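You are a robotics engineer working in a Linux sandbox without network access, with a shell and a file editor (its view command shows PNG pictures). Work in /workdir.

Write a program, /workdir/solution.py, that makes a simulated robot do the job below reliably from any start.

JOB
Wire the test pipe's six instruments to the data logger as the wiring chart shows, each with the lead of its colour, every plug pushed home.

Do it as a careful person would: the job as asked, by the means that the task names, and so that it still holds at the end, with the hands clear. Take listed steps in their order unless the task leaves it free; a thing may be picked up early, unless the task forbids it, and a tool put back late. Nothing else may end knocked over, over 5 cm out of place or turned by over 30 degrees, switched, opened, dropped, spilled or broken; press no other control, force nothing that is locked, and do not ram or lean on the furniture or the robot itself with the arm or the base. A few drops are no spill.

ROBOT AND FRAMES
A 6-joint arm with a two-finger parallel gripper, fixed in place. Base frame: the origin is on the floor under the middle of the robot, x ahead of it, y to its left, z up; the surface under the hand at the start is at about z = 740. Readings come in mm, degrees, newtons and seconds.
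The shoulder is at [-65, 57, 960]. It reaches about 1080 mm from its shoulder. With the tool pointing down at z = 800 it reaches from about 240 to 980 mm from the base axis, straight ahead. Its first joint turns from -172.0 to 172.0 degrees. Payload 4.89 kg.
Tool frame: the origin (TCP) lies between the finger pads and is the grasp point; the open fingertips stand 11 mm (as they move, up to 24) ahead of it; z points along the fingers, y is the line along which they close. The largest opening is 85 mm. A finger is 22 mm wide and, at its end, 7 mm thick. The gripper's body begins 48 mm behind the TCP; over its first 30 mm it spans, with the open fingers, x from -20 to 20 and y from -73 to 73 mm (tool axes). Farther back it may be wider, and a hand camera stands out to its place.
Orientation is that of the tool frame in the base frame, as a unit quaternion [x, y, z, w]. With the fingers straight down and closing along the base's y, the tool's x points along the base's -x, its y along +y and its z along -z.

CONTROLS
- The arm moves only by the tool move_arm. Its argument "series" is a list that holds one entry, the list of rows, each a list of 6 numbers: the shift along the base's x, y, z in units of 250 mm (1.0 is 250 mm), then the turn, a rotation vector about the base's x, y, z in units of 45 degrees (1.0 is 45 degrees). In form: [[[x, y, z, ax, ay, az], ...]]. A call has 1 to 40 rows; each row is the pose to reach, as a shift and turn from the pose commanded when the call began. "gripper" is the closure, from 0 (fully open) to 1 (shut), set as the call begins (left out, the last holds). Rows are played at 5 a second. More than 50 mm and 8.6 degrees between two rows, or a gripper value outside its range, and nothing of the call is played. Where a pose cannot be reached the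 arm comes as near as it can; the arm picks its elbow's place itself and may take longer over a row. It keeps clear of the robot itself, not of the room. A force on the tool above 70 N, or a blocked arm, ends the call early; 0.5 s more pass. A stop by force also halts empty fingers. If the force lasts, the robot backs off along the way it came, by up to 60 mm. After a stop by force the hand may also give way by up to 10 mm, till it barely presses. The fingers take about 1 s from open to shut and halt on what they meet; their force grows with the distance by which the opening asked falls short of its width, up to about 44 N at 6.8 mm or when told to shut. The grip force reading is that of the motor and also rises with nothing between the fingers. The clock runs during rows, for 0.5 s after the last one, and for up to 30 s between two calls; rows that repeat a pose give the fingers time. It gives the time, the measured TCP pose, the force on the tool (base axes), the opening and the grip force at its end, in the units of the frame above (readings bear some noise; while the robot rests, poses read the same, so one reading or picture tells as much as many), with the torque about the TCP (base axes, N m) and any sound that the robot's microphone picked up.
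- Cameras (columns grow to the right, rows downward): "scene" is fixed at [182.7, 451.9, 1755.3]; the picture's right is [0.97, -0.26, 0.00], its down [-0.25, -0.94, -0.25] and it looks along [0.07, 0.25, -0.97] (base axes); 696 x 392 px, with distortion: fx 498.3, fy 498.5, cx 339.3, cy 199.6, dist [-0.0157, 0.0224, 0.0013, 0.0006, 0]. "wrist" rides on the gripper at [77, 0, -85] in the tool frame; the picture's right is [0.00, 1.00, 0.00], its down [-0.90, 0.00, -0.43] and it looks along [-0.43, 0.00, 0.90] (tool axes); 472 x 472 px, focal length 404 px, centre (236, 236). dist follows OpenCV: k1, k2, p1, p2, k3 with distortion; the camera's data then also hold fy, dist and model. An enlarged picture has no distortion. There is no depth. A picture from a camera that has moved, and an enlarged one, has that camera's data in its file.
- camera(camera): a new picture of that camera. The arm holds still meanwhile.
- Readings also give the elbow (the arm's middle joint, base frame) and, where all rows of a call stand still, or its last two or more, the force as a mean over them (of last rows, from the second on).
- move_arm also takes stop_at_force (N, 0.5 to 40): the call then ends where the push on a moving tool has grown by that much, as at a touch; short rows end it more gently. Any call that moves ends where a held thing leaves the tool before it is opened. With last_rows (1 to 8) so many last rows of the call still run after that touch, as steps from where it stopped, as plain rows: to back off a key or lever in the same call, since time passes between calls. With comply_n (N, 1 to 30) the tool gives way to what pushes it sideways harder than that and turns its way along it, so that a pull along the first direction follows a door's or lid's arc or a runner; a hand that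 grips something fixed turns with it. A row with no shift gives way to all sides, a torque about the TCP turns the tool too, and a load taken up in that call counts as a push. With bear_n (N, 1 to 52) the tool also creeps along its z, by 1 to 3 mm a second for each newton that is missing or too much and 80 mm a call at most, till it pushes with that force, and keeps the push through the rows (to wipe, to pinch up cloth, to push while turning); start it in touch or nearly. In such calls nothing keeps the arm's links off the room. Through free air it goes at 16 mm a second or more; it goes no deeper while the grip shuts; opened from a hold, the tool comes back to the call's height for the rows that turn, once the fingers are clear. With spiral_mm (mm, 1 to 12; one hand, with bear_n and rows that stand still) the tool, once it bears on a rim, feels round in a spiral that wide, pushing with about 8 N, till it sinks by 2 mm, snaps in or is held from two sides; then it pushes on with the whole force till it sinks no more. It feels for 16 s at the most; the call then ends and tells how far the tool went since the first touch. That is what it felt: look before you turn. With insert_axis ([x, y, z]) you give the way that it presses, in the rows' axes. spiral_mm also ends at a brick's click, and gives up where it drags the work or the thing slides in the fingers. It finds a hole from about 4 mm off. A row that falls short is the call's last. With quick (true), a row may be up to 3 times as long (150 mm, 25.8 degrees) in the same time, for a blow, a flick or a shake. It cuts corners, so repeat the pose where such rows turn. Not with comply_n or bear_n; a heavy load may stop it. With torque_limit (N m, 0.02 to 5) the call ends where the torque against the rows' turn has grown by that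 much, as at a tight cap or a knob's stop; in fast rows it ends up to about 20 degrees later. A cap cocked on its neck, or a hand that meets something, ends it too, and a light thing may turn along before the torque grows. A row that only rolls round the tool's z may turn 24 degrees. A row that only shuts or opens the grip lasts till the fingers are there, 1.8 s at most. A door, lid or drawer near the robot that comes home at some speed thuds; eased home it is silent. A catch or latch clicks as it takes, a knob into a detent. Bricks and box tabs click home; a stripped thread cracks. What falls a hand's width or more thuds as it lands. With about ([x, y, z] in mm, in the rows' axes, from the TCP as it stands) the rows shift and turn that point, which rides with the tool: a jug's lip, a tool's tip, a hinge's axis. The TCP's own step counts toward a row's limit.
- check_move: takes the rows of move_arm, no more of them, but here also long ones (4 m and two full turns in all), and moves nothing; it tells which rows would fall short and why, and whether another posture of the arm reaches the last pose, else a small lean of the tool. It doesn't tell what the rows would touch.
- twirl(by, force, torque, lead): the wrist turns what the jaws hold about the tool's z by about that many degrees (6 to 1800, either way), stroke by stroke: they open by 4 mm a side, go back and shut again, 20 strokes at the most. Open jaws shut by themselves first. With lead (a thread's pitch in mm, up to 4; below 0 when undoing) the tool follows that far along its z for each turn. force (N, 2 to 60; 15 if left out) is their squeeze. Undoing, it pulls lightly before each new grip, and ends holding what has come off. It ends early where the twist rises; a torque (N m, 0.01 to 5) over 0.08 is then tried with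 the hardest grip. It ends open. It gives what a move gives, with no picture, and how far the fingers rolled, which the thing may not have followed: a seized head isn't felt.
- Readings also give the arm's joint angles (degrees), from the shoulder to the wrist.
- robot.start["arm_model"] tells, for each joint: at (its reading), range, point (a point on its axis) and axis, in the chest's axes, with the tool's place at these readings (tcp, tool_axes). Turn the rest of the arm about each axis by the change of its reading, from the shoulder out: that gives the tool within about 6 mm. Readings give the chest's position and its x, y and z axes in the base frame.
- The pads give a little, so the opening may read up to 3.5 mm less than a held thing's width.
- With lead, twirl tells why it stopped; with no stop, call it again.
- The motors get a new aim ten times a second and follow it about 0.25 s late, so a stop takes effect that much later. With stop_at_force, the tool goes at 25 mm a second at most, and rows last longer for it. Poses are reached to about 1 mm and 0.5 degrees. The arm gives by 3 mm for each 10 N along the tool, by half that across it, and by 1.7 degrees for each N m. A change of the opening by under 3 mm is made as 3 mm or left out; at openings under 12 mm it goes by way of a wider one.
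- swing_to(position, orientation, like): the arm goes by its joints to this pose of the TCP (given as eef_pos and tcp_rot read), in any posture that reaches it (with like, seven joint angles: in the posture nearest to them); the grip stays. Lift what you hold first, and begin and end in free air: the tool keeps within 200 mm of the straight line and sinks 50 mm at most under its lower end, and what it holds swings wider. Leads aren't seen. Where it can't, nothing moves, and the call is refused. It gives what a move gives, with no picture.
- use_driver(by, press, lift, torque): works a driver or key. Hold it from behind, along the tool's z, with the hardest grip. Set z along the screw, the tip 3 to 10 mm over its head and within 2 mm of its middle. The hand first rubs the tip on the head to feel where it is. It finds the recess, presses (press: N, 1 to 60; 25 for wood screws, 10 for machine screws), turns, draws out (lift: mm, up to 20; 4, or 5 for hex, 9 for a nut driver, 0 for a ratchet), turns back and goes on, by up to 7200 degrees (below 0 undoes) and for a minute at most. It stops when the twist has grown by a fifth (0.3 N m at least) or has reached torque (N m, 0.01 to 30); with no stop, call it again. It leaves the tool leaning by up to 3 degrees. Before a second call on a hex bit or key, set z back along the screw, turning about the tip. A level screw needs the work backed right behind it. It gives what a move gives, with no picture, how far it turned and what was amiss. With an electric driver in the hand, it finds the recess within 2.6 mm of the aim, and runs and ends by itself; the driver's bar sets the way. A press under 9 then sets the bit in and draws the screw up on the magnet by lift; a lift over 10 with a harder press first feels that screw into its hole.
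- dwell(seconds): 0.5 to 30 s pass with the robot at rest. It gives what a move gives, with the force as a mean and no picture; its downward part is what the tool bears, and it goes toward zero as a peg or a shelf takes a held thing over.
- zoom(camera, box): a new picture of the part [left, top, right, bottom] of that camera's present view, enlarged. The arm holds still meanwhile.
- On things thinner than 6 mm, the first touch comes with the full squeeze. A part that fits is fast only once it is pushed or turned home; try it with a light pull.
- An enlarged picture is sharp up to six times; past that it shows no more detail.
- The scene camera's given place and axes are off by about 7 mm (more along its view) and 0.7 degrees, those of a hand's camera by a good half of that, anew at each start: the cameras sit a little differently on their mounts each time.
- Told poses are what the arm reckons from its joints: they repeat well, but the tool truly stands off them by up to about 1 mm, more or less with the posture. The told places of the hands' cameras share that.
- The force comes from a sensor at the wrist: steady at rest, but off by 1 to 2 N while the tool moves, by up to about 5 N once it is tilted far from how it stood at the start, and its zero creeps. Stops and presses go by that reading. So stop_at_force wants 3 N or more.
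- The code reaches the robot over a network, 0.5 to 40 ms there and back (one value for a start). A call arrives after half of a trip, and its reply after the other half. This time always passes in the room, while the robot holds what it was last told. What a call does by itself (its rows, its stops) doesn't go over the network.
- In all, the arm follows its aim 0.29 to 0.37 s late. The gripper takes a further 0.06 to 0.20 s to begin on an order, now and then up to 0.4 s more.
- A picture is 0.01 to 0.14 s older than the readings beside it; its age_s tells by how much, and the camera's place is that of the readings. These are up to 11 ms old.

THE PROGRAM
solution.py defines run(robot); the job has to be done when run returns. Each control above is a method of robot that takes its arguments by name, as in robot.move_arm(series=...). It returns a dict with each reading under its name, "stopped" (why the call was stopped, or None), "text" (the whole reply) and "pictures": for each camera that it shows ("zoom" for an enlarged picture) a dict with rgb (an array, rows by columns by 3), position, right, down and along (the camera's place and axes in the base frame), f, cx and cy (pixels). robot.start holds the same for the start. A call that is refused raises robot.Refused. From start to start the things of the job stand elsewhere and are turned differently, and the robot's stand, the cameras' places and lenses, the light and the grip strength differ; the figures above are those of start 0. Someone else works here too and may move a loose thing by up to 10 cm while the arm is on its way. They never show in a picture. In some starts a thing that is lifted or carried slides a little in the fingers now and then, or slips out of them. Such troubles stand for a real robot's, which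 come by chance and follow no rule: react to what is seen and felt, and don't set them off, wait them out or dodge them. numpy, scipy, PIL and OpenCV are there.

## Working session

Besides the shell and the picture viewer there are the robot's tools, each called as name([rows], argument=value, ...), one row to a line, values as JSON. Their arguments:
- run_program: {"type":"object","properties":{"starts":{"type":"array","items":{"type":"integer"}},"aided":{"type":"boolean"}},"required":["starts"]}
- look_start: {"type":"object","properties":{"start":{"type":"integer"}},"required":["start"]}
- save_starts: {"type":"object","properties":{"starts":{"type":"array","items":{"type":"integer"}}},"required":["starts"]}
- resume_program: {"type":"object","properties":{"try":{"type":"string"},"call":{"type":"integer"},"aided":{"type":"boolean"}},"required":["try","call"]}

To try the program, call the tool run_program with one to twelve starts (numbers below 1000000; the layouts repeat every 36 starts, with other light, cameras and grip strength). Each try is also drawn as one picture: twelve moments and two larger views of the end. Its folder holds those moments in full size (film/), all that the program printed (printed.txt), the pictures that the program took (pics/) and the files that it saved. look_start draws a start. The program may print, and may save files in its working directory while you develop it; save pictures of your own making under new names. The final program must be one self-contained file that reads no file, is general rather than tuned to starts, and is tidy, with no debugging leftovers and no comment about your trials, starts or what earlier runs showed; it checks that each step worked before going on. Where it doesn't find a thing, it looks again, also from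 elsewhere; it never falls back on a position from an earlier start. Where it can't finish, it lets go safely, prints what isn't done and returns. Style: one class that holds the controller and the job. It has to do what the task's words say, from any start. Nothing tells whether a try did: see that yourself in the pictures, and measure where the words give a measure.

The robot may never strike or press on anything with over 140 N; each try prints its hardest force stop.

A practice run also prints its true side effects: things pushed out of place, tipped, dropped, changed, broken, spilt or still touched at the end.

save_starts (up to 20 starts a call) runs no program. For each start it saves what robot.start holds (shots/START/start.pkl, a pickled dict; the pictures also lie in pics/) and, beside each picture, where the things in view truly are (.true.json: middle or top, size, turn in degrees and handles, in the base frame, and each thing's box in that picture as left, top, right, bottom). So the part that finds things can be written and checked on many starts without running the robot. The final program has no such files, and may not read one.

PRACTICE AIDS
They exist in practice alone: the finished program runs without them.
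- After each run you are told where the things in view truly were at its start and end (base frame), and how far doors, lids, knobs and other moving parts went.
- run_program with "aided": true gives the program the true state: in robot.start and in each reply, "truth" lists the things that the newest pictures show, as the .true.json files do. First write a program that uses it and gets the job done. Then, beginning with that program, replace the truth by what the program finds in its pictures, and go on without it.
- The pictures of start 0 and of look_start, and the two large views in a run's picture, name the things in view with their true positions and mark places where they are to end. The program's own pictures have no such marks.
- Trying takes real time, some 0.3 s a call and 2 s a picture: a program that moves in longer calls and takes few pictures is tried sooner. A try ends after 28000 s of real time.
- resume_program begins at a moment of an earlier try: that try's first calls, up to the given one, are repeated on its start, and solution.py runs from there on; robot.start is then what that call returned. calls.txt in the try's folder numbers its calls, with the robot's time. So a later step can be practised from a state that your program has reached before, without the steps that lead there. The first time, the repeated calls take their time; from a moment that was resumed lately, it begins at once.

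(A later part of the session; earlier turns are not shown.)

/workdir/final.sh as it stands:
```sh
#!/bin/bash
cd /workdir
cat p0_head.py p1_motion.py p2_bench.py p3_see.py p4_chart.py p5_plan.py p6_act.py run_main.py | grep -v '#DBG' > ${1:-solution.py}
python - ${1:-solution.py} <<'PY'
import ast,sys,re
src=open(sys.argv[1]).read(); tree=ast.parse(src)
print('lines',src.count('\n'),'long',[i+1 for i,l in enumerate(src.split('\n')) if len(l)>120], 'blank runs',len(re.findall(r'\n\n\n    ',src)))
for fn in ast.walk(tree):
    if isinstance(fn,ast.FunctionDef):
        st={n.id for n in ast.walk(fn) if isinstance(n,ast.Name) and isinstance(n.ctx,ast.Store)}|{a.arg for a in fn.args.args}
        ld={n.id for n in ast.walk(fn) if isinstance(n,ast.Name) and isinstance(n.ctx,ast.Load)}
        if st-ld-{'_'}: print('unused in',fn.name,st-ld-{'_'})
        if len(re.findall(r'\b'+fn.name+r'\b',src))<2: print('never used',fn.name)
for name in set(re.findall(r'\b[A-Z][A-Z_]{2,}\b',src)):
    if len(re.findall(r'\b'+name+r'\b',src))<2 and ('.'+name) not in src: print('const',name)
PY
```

View /workdir/tmp/a.png

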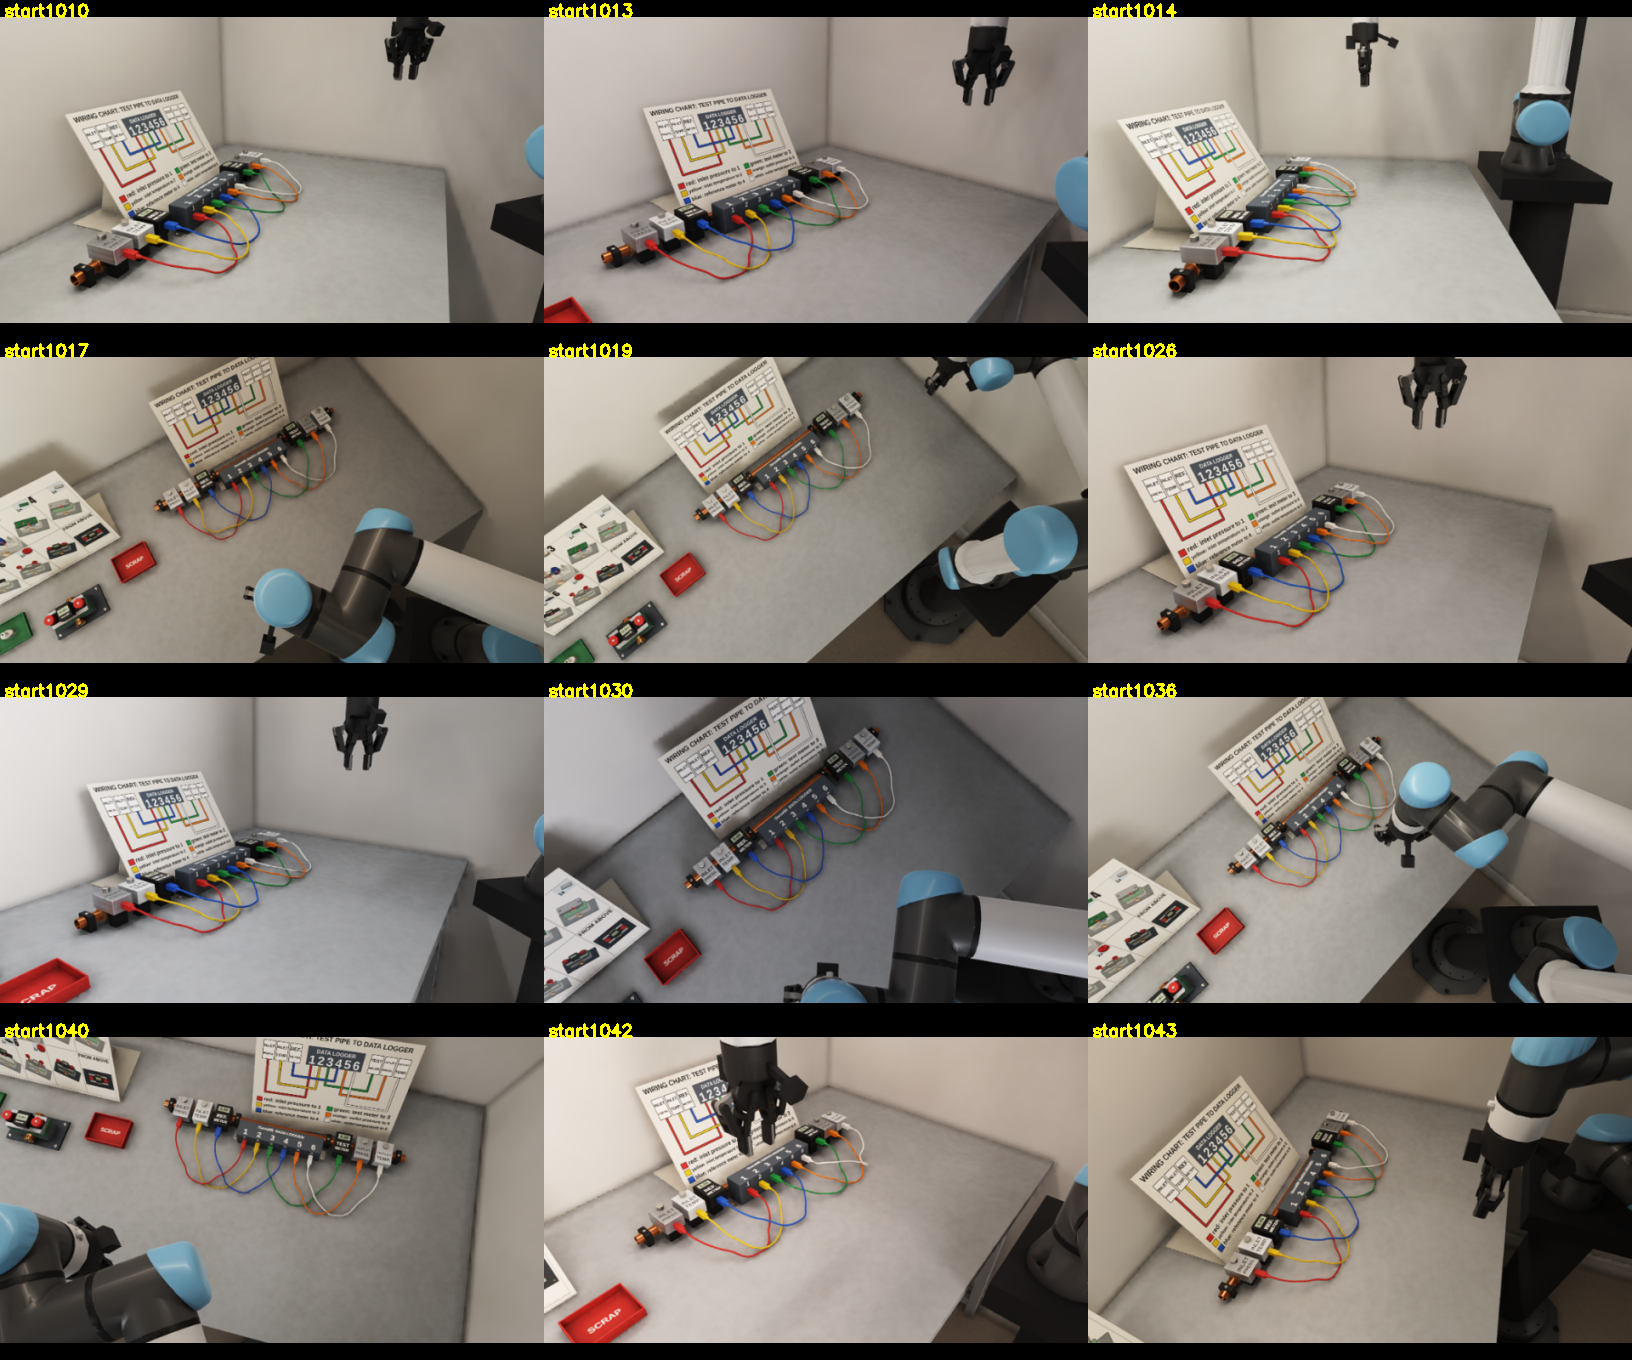

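```bash
cd /workdir && cat p2_bench.py p4_chart.py run_main.py | grep -v '#DBG'
```

```text
    # ---------------------------------------------------------------- finding the bench

    @staticmethod
    def bench_pattern():
        """Points on and round the pipe and logger, with how light and how coppery each should look."""
        points = []
        for x in range(-108, 109, 24):
            points += [(x, 28, 65, 0, 0), (x, 0, 22, 0, 0), (x, -28, 0, 0.8, 0)]
        for side in (-1, 1):
            for dx in (-10, 10):
                points += [(side * 180 + dx, 28, 63, 0, 0), (side * 180 + dx, 16, 42, 0, 0)]
                points += [(side * x + dx, y, 63, 0.9, 0) for x in (240, 300) for y in (30, 58)]
            for x in (180, 240, 300):
                points += [(side * x, -20, 0, 0.8, 0), (side * x, 24, 14, 0, 0)]
            points += [(side * 338, 58, 45, 0, 0), (side * 400, 40, 0, 0.8, 0), (side * 400, 0, 0, 0.8, 0)]
            points += [(side * x, 58, 38, 0.4, 1) for x in (352, 356)]
        return np.array(points, float)

    def bench_scores(self, view, image, poses):
        pattern = self.bench_pattern()
        wanted = pattern[:, 3] - pattern[:, 3].mean()
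        scores = []
        for part in np.array_split(poses, len(poses) // 8000 + 1):
            cos, sin = np.cos(np.radians(part[:, 2:])), np.sin(np.radians(part[:, 2:]))
            x = part[:, :1] + pattern[:, 0] * sin + pattern[:, 1] * cos
            y = part[:, 1:2] - pattern[:, 0] * cos + pattern[:, 1] * sin
            seen = self.sample(view, image, np.stack([x, y, np.broadcast_to(pattern[:, 2] + TABLE_Z, x.shape)], -1))
            valid = np.isfinite(seen[..., 0])
            light, copper = np.moveaxis(np.nan_to_num(seen), -1, 0)
            light = (light - light.sum(1, keepdims=True) / np.maximum(valid.sum(1, keepdims=True), 1)) * valid
            match = light @ wanted / np.linalg.norm(wanted) / np.sqrt((light ** 2).sum(1) + 0.01 * len(pattern))
            scores.append(match + 0.2 * copper @ pattern[:, 4] / pattern[:, 4].sum())
        return np.concatenate(scores)

    def bench_guesses(self, view):
        """The best matches of the bench in a view, as (score, (x, y, heading)), the best first."""
        rgb = view["rgb"] / np.median(view["rgb"], (0, 1))
        copper = cv2.dilate(np.clip((rgb[..., 0] - rgb[..., 2]) / 0.4, 0, 1), np.ones((3, 3)))
        image = np.dstack([np.minimum(rgb.mean(2), 1.2), copper]).astype(np.float32)
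        hidden = self.unhidden(view) == 0
        coarse, fine = (np.where(hidden[..., None], np.float32(np.nan), cv2.GaussianBlur(image, (0, 0), blur))
                        for blur in (2.0, 1.2))
        x, y, skew = (a.ravel() for a in np.meshgrid(*[np.arange(-1100, 1100, 16.0)] * 2, np.arange(-48, 49, 4.0)))
        uv = self.project(view, np.c_[x, y, np.full(len(x), TABLE_Z)])
        keep = (np.abs(np.hypot(x, y) - 750) < 300) & ((uv > 0) & (uv < image.shape[1::-1])).all(1)
        poses = np.c_[x, y, np.degrees(np.arctan2(y, x)) + skew][keep]
        if not len(poses):
            return []
        scores, guesses = self.bench_scores(view, coarse, poses), []
        near = np.stack(np.meshgrid(*[np.arange(-24, 25, 3.0)] * 2, np.arange(-5, 5.1)), -1).reshape(-1, 3)
        for _ in range(4):
            pose = poses[scores.argmax()]
            scores[np.hypot(*(poses[:, :2] - pose[:2]).T) < 60] = -1
            local = self.bench_scores(view, fine, pose + near)
            guesses.append((local.max(), tuple(pose + near[local.argmax()])))
        return sorted(guesses, reverse=True)

    def socket_matches(self, view, socket, reach):
        """How well the socket's look fits at each shift along its face, up to reach each way."""
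        half = np.array(socket.kind.hole) + 2.0
        x, z = np.meshgrid(*[np.arange(-round(h / GRAIN), round(h / GRAIN) + 1) * GRAIN for h in half])
        if socket.kind.round:
            edge = np.hypot(x, z) - socket.kind.hole[0]
        else:
            edge = np.maximum(np.abs(x) - socket.kind.hole[0], np.abs(z) - socket.kind.hole[1])
        look = np.where(edge < 0, 0.1, np.where(edge < 0.8, 0.7, 0.75 if socket.light else 0.22))
        x, z = np.meshgrid(*[np.arange(-(n // 2) - round(reach / GRAIN), n // 2 + round(reach / GRAIN) + 1) * GRAIN
                             for n in look.shape[::-1]])
        patch = self.sample(view, view["rgb"].mean(2), self.to_base(socket.place + np.stack([x, 0 * x, z], -1)))
        pixel = np.linalg.norm(self.to_base(socket.place) - view["pos"]) / view["f"][0]
        look = cv2.GaussianBlur(look.astype(np.float32), (0, 0), max(pixel / GRAIN, 1))
        unseen = cv2.matchTemplate(np.isnan(patch).astype(np.float32), np.ones_like(look), cv2.TM_CCORR) > 0.5
        return np.where(unseen, 0, cv2.matchTemplate(np.nan_to_num(patch), look, cv2.TM_CCOEFF_NORMED))

    @staticmethod
    def peak(scores):
        """The height of a map's peak and its shift from the map's middle."""
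        row, col = np.unravel_index(scores.argmax(), scores.shape)
        shift = np.array([col, row], float) - np.array(scores.shape[::-1]) // 2
        if 0 < row < len(scores) - 1 and 0 < col < scores.shape[1] - 1:
            for k, (a, b, c) in enumerate((scores[row, col - 1:col + 2], scores[row - 1:row + 2, col])):
                shift[k] += 0.5 * (a - c) / min(a - 2 * b + c, -1e-9)
            return scores[row, col], shift * GRAIN
        return 0.0, shift * GRAIN

    def sight_sockets(self, view, reach):
        """The sockets that a view shows, each with the pixel of its middle; they share one shift and one scale."""
        clear = cv2.erode(self.unhidden(view), np.ones((25, 25)), borderValue=0)
        sockets = [socket for socket in SOCKETS if self.sample(view, clear, self.to_base([[socket.place]]), 0) > 0.5]
        if len(sockets) < 2:
            return []
        maps = [self.socket_matches(view, socket, reach) for socket in sockets]
        blunt = [ndimage.maximum_filter(scores, 7) + 0.3 * scores for scores in maps]
        along = np.array([socket.place[0] for socket in sockets], float)
        options = []
        for scale in np.linspace(-1, 1, 25) * reach / 260:
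            slides = scale * (along - along.mean())
            height, shift = self.peak(sum(np.roll(scores, -round(slide / GRAIN), 1)
                                          for scores, slide in zip(blunt, slides)))
            options.append((height - abs(scale), np.c_[slides, 0 * slides] + shift))
        span, found = np.arange(len(maps[0])) * GRAIN - reach, []
        for socket, scores, (x, z) in zip(sockets, maps, max(options, key=lambda option: option[0])[1]):
            score, (x, z) = self.peak(scores - (np.hypot(span[None] - x, span[:, None] - z) > 3.5))
            if score > 0.62:
                found.append((socket, self.project(view, self.to_base(np.add(socket.place, (x, 0, z))))))
        return found

    def adjust(self, sightings):
        """Fits the bench's pose and the camera's mount to the sightings; returns their typical miss in pixels."""
        def misses(values):
            self.set_bench(*values[:4])
            errors = [self.project(self.remounted(view["told"], values[4:]), self.to_base(socket.place)) - pixel
                      for view, found in sightings for socket, pixel in found]
            return np.r_[np.ravel(errors), (values[2] - TABLE_Z) / 4, values[4:7] / 8, values[7:] / 0.8]

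        heading = np.degrees(np.arctan2(self.axes[1, 1], self.axes[0, 1]))
        fit = least_squares(misses, np.r_[self.origin, heading, self.mount], loss="soft_l1", f_scale=1.0)
        self.mount = fit.x[4:]
        return np.median(np.abs(misses(fit.x)[:-7]))

    def gauge_bench(self):
        """Looks at the sockets from several sides, which places both the bench and the camera on its mount."""
        sightings = []
        for place, yaw, pitch in (((0, -110, 150), 0, 38), ((-235, -70, 115), 0, 40), ((-70, -35, 115), -35, 12),
                                  ((0, -5, 120), 0, 0), ((70, -35, 115), 35, 12), ((235, -70, 115), 0, 40)):
            view = self.look_from(place, yaw, pitch)
            found = self.sight_sockets(view, (38, 32, 32, 14, 8, 8)[len(sightings)])
            if len(found) >= 2:
                sightings.append((view, found))
                miss = self.adjust(sightings)
            elif not sightings:
                break
        if len(sightings) < 5 or miss > 1.5:
            raise Trouble("the sockets are not where the bench seemed to be")

    def spot_bench(self, post, aim):
        """Turns the hand's camera from a high post toward a place; goes near only if the bench is surely there."""
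        toward = aim - post[:2]
        self.set_bench(*aim, TABLE_Z, np.degrees(np.arctan2(toward[1], toward[0])))
        self.mount = np.zeros(6)
        place = self.to_bench(post) + (0, 100, 0)
        pitch = np.clip(np.degrees(np.arctan2(np.linalg.norm(toward), 480)) - 18, 0, 40)
        for least, stray in ((0.72, np.inf), (0.78, 80)):
            view = self.look_from(place, 0, pitch)
            score, (x, y, heading) = max(self.bench_guesses(view), default=(0, (0, 0, 0)))
            if score < least or np.hypot(x - self.origin[0], y - self.origin[1]) > stray:
                raise Trouble("the data logger is not in this view")
            self.set_bench(x, y, TABLE_Z, heading)
            place, pitch = (0, -270, 470), 18
        self.gauge_bench()
        self.balance(view)

    def find_bench(self):
        """Looks for the bench where the scene camera suggests, then all round."""
        scene = self.view_of(self.robot.start["pictures"]["scene"])
        bearing = np.degrees(np.arctan2(self.pos[1], self.pos[0]))
        post = np.r_[self.pos[:2] * min(1.0, 500 / np.hypot(*self.pos[:2])), TABLE_Z + 470]
        aims = [np.array(pose[:2]) for score, pose in self.bench_guesses(scene) if score > 0.6][:2]
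        aims += [self.turn(UP, bearing + swing)[:2, 0] * 800 for swing in (0, 25, -25, 50, -50)]
        for aim in aims:
            try:
                return self.spot_bench(post, aim)
            except Trouble as trouble:
                print(f"setback: {trouble}")
        raise Trouble("the data logger was not found")

    # ---------------------------------------------------------------- the wiring chart

    @staticmethod
    def line_misses(patch):
        """How unlike each lead's colour the line in a patch of the chart is (over 1: not that colour)."""
        pixels = patch.reshape(-1, 3)
        tint = pixels[np.ptp(pixels, axis=1).argsort()[-len(pixels) // 10:]].mean(0)
        hue, strength = cv2.cvtColor(tint[None, None], cv2.COLOR_RGB2HSV)[0, 0, 0], np.ptp(tint)
        return [np.hypot(((hue - middle + 180) % 360 - 180) / 30, 0.12 / max(strength, 0.01))
                for middle in HUES.values()] + [strength / 0.2]

    def chart_plan(self, view):
        """Each colour's two sockets, from the lines that leave the chart's picture of the rig; None if unreadable."""
        x, slant = np.meshgrid(np.arange(-340.0, 340), np.arange(380.0, 70, -1))
        points = self.to_base(np.stack([x, 95 + 0.5 * slant, 0.866 * slant], -1))
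        sheet = self.sample(view, self.balanced(view, 0.6)[1], points, 255.0)
        sheet /= np.median(sheet)
        dark = (sheet.max(2) < 0.72) & (np.ptp(sheet, axis=2) < 0.18)
        dark &= self.sample(view, self.unhidden(view), points, 0.0) > 0.5
        solid = ndimage.binary_closing(ndimage.binary_opening(dark, np.ones((4, 4))), np.ones((11, 11)))
        shapes, _ = cv2.findContours(solid.astype(np.uint8), cv2.RETR_EXTERNAL, cv2.CHAIN_APPROX_SIMPLE)
        for shape in sorted(shapes, key=cv2.contourArea, reverse=True)[:6]:
            corners = cv2.boxPoints(cv2.minAreaRect(shape))
            left, right = sorted(sorted(corners, key=lambda corner: corner[1])[2:], key=lambda corner: corner[0])
            along = (right - left) / LOGGER_WIDTH
            down, ends, worst = np.array([-along[1], along[0]]), {colour: [] for colour in COLOURS}, 0.0
            for sockets in (INSTRUMENTS, PORTS):
                misses = []
                for socket in sockets:
                    u, v = np.meshgrid(socket.place[0] + np.arange(-14, 15), np.arange(14, 40))
                    spots = (left + right) / 2 + u[..., None] * along + v[..., None] * down
                    misses.append(self.line_misses(cv2.remap(sheet, spots.astype(np.float32), None, cv2.INTER_LINEAR)))
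                for row, column in zip(*linear_sum_assignment(np.square(misses))):
                    ends[COLOURS[column]].append(sockets[row])
                    worst = max(worst, misses[row][column])
            if worst < 1 and all(instrument.kind == port.kind for instrument, port in ends.values()):
                return {colour: sorted(pair, key=lambda socket: socket.place[0]) for colour, pair in ends.items()}
        return None

    def read_chart(self):
        for place, yaw, pitch in (((0, -200, 290), 0, 48), ((0, -120, 300), 0, 40), ((-80, -200, 300), -12, 45),
                                  ((80, -200, 300), 12, 45), ((0, -280, 330), 0, 42)):
            self.plan = self.chart_plan(self.look_from(place, yaw, pitch))
            if self.plan:
                return
        raise Trouble("the wiring chart could not be read")


def run(robot):
    Wiring(robot).work()
```

```bash
cd /workdir && cat p3_see.py | grep -v '#DBG'
```

```text
    # ---------------------------------------------------------------- seeing leads and plugs

    def bench_points(self, view, height):
        """For each pixel, the point in the bench frame where its ray meets the level at this height."""
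        rows, cols = view["rgb"].shape[:2]
        uv = np.stack(np.meshgrid(np.arange(cols), np.arange(rows)), -1) + 0.5
        rays = np.dstack([(uv - view["centre"]) / view["f"], np.ones((rows, cols))]) @ view["axes"].T @ self.axes
        eye = self.to_bench(view["pos"])
        return eye + rays * ((height - eye[2]) / np.minimum(rays[..., 2:], -1e-3))

    def table_mask(self, view):
        """The pixels that show the table in front of the sockets, or things on it."""
        x, y, _ = np.moveaxis(self.bench_points(view, 0.0), -1, 0)
        return (self.unhidden(view) > 0) & (y < np.where(np.abs(x) < 145, -2, 14)) & (y > -480) & (np.abs(x) < 560)

    def balance(self, view):
        grey = np.median(view["rgb"][self.table_mask(view)], 0)
        self.gains = (grey.mean() / grey).astype(np.float32)

    def balanced(self, view, blur):
        """The picture's brightness, its colours with highlights kept neutral, and where a channel is overexposed."""
        raw = cv2.GaussianBlur(view["rgb"], (0, 0), blur)
        rgb = raw * self.gains
        return rgb.mean(2), np.minimum(rgb, 255 * self.gains.min()), np.clip((raw - 240) / 14, 0, 1)

    def colours(self, view):
        """For each lead's colour, how surely each pixel has it (0 to 1)."""
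        if "colours" not in view:
            light, rgb, burnt = self.balanced(view, 0.6)
            _, saturation, value = cv2.split(cv2.cvtColor(rgb, cv2.COLOR_RGB2HSV))
            hue = cv2.cvtColor(rgb * (1 + 0.22 * burnt), cv2.COLOR_RGB2HSV)[..., 0]
            misses = np.array([np.abs((hue - middle + 180) % 360 - 180) for middle in HUES.values()])
            vivid = np.clip((saturation - 0.28) / 0.24, 0, 1) * np.clip((value - 22) / 18, 0, 1)
            maps = dict(zip(HUES, vivid * (misses <= np.minimum(misses.min(0), 30))))
            plain = self.table_mask(view) & (saturation < 0.2)
            level = self.table_brightness(view, light, plain)
            contrast = np.clip((255 * self.gains.mean() / level - 1) / 0.3, 0.4, 1)
            maps["white"] = np.clip(((light / level - 1) / contrast - 0.12) / 0.16, 0, 1) * plain
            view["colours"] = {name: sureness.astype(np.float32) for name, sureness in maps.items()}
        return view["colours"]

    def table_brightness(self, view, light, plain):
        """For each pixel, how bright the bare table round it is."""
        blur = 14 * view["f"][0] / (view["pos"][2] - self.origin[2]) / 8
        small, usable = light[4::8, 4::8], plain[4::8, 4::8].astype(np.float32)
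        level = np.median(light[plain]) if plain.any() else light.mean()
        for _ in range(3):
            weight = usable * (np.abs(small / level - 0.95) < 0.25) + 1e-4
            level = cv2.GaussianBlur(small * weight, (0, 0), blur) / cv2.GaussianBlur(weight, (0, 0), blur)
        return np.maximum(cv2.resize(level, light.shape[::-1]), 1)

    def edge_image(self, view, colour):
        """An image that drops at the outline of a thing of this colour."""
        key = "edges of " + colour
        if key not in view:
            light, rgb, _ = self.balanced(view, 0.9)
            chroma = rgb - rgb.mean(2, keepdims=True)
            if colour == "white":
                image = np.log(np.maximum(light - 1.5 * np.linalg.norm(chroma, axis=2), 0) + 40)
            else:
                tint = np.cos(np.radians(HUES[colour] - np.array([0, 120, 240]))) / np.sqrt(1.5)
                along = chroma @ tint
                aside = np.sqrt(np.maximum((chroma ** 2).sum(2) - along ** 2, 0))
                image = np.maximum(along - 1.2 * aside, 0) / (0.5 * light + 45)
            view[key] = image.astype(np.float32)
        return view[key]

    @staticmethod
    def grid(xs, ys, z=0.0):
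        return np.stack([*np.meshgrid(xs, ys), np.full((len(ys), len(xs)), z)], -1).reshape(-1, 3)

    def find_plugs(self, view, colour):
        """The plugs of this colour that lie in a view, by their outline from above, the clearest first."""
        maps = self.colours(view)
        own = maps[colour] * self.table_mask(view)
        for socket in self.plan[colour]:
            if socket in self.seated:
                own = own * ~self.plug_mask(view, self.seated_plug(socket), 2.0)
        others = np.clip(sum(m for name, m in maps.items() if name != colour), 0, 1)
        floor = self.bench_points(view, BODY_HEIGHT / 2)
        pixel = (view["pos"][2] - self.origin[2]) / view["f"][0]
        thick = cv2.distanceTransform((own > 0.5).astype(np.uint8), cv2.DIST_L2, 3) * pixel > 3.6
        thick = cv2.dilate(thick.astype(np.uint8), np.ones((int(5 / pixel) | 1,) * 2)) > 0
        spots = np.unique((floor[thick][:, :2] / 1.5).round(), axis=0) * 1.5
        if not len(spots):
            return []
        spots = spots[np.linspace(0, len(spots) - 1, min(len(spots), 3000)).astype(int)]
        half = self.kind(colour).width / 2
        parts = ((self.grid(np.linspace(-12, 12, 7), np.linspace(2 - half, half - 2, 3)), 1.0, own + 0.5 * others),
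                 (self.grid([-17, -20, -23, -27], [0]), 0.4, own + 0.5 * others),
                 (self.grid([18.5, 21], [-4.5, -2.5, 2.5, 4.5]), -0.5, own),
                 (self.grid([-21, -25], [-6.5, 6.5]), -0.3, own),
                 (self.grid([-10, 0, 10], [-half - 4.5, half + 4.5]), -0.7, own))
        centres = self.to_base(np.c_[spots, np.full(len(spots), BODY_HEIGHT / 2)])
        rots = [self.axes @ self.turn(UP, yaw) for yaw in range(0, 360, 8)]
        scores = np.array([sum(weight * self.sample(view, image, centres[:, None] + points @ rot.T, 0.0).mean(1)
                               for points, weight, image in parts) / 1.4 for rot in rots])
        scores = 0.7 * scores + 0.3 * ndimage.uniform_filter1d(scores, 3, axis=0, mode="wrap")
        plugs = []
        while scores.max() > 0.62 and len(plugs) < 4:
            turn, spot = np.unravel_index(scores.argmax(), scores.shape)
            plugs.append(Plug(colour, centres[spot], rots[turn], float(scores.max())))
            local = np.abs((centres - centres[spot]) @ rots[turn])
            scores[:, (local[:, 0] < 26) & (local[:, 1] < 10)] = 0
        return plugs

    def kind(self, colour):
        return self.plan[colour][0].kind

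    def seated_plug(self, socket):
        colour = next(colour for colour, ends in self.plan.items() if socket in ends)
        return Plug(colour, self.to_base(np.subtract(socket.place, (0, BODY_LENGTH / 2, 0))),
                    self.axes @ self.turn(UP, 90), 1.0)

    def body_corners(self, colour, margin):
        half = np.array([BODY_LENGTH, self.kind(colour).width, BODY_HEIGHT]) / 2 + margin
        return half * [(x, y, z) for x in (-1, 1) for y in (-1, 1) for z in (-1, 1)]

    def plug_mask(self, view, plug, margin):
        mask = np.zeros(view["rgb"].shape[:2], np.uint8)
        outline = self.project(view, plug.pos + self.body_corners(plug.colour, margin) @ plug.rot.T)
        return cv2.fillConvexPoly(mask, cv2.convexHull(outline.round().astype(np.int32)), 1) > 0

    def outline(self, view, plug):
        """Points on the plug's outline in a view with their outward normals, both in the plug's frame."""
        eye = (view["pos"] - plug.pos) @ plug.rot
        corners = self.body_corners(plug.colour, -BODY_ROUNDING)
        flat = self.project(view, plug.pos + corners @ plug.rot.T).astype(np.float32)
        ring = corners[cv2.convexHull(flat, returnPoints=False).ravel()]
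        sides = np.cross(np.roll(ring, -1, 0) - ring, ring - eye)
        sides *= np.sign((sides * ring).sum(1, keepdims=True)) / np.linalg.norm(sides, axis=1, keepdims=True)
        points, normals = [], []
        for a, b, side, before in zip(ring, np.roll(ring, -1, 0), sides, np.roll(sides, 1, 0)):
            count = int(np.linalg.norm(np.cross(b - a, eye)) / np.linalg.norm(eye) / 1.5) + 1
            spokes = [(a + (b - a) * (k + 0.5) / count, side) for k in range(count)]
            spokes += [(a, before * share + side * (1 - share)) for share in (0.3, 0.7)]
            for core, normal in spokes:
                normal = normal / np.linalg.norm(normal)
                points.append(core + BODY_ROUNDING * normal)
                normals.append(normal)
        across = np.cross([1, 0, 0], eye)
        across /= np.linalg.norm(across)
        clear = [p[0] > -8 or abs(p @ across) > SLEEVE_RADII[0] + 0.5 for p in points]
        points, normals = [p for p, c in zip(points, clear) if c], [n for n, c in zip(normals, clear) if c]
        for side in (-across, across):
            for share in (0.35, 0.5, 0.65, 0.8):
                radius = SLEEVE_RADII[0] + share * (SLEEVE_RADII[1] - SLEEVE_RADII[0])
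                points.append(side * radius - [BODY_LENGTH / 2 + share * SLEEVE_LENGTH, 0, 0])
                normals.append(side)
        return np.array(points), np.array(normals)

    def edge_marks(self, view, plug, reach):
        """Where the picture has an edge near each outline point: points, image normals, offsets along them, weights."""
        points, normals = self.outline(view, plug)
        world = plug.pos + points @ plug.rot.T
        pixels = self.project(view, world)
        stride = self.project(view, world + normals @ plug.rot.T) - pixels
        offsets = np.arange(-reach - 0.3, reach + 0.35, 0.1)
        uv = (pixels[:, None] + offsets[:, None] * stride[:, None]).astype(np.float32)
        profile = cv2.remap(self.edge_image(view, plug.colour), uv[..., 0], uv[..., 1], cv2.INTER_LINEAR,
                            borderValue=np.nan)
        drop = np.nan_to_num(profile[:, :-6] - profile[:, 6:])
        offsets = offsets[3:-3]
        best = (drop * (1 - 0.4 * (offsets / reach) ** 2)).argmax(1)
        top = drop[np.arange(len(drop)), best]
        near = np.clip(drop - 0.6 * top[:, None], 0, None) * (np.abs(offsets - offsets[best, None]) < 0.7) + 1e-9
        found = (near * offsets).sum(1) / near.sum(1)
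        scale = np.linalg.norm(stride, axis=1)
        normal = stride / scale[:, None] ** 2
        weight = np.clip(top / (0.12 * np.minimum(scale / 2.5, 1)) - 0.3, 0, 1)
        return points, normal, (pixels * normal).sum(1) + found, weight

    def fit_plug(self, views, plug, spread, reaches=(3.0, 1.6, 0.9)):
        """Fits a plug's pose to its outline; spread is how far it may be off (shift, then turn, in its own frame).

        The score of the result is the share of the outline that has an edge on it, in the view where that is least.
        """
        def posed(change):
            return plug._replace(pos=plug.pos + plug.rot @ change[:3],
                                 rot=plug.rot @ Rotation.from_rotvec(change[3:6], degrees=True).as_matrix())

        def gaps(change, marks):
            now = posed(change)
            return [(self.project(view, now.pos + points @ now.rot.T) * normal).sum(1) + change[6] - offset
                    for view, (points, normal, offset, _) in zip(views, marks)]

        def misses(change, marks, noise):
            robust = [mark[3] * np.sign(gap) * np.sqrt(np.log1p((gap / noise) ** 2))
                      for gap, mark in zip(gaps(change, marks), marks)]
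            return np.r_[np.concatenate(robust) * 0.7, change / spread]

        change, spread = np.zeros(7), np.r_[spread, BLEED]
        for reach in reaches:
            marks = [self.edge_marks(view, posed(change), reach) for view in views]
            change = least_squares(misses, change, args=(marks, reach / 4), x_scale=spread, max_nfev=25).x
        score = min(np.mean((np.abs(gap) < 0.5) * mark[3]) for gap, mark in zip(gaps(change, marks), marks))
        return posed(change)._replace(score=float(score))
```

```bash
cd /workdir && ./final.sh && cp solution.py old/final_v8.py && for f in p*.py; do cp $f old/${f%.py}_v8.py; done; grep -n -i -E "DBG|open\(|pickle|truth|trial|self\.log|import " solution.py; md5sum solution.py; ls runs | sed 's/.*start//' | sort -n | uniq | awk '$1>=200' | tr '\n' ' '
```

```text
lines 1451 long [] blank runs 0
never used run
never used __init__
const TCP
7:from collections import Counter, namedtuple
8:from itertools import permutations, product
10:import cv2
11:import numpy as np
12:from scipy import ndimage
13:from scipy.optimize import isotonic_regression, least_squares, linear_sum_assignment
14:from scipy.spatial.distance import cdist
15:from scipy.spatial.transform import Rotation
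6f9bade81867454fb81c5a45af6a3d9a  solution.py
200 201 202 203 204 205 206 207 208 209 210 211 1010 1013 1014 1017 1019 1024 1026 1029 1030 1033 1035 1036 1038 1039 1040 1042 1043 1069 1071 1074 1075 1107 
```

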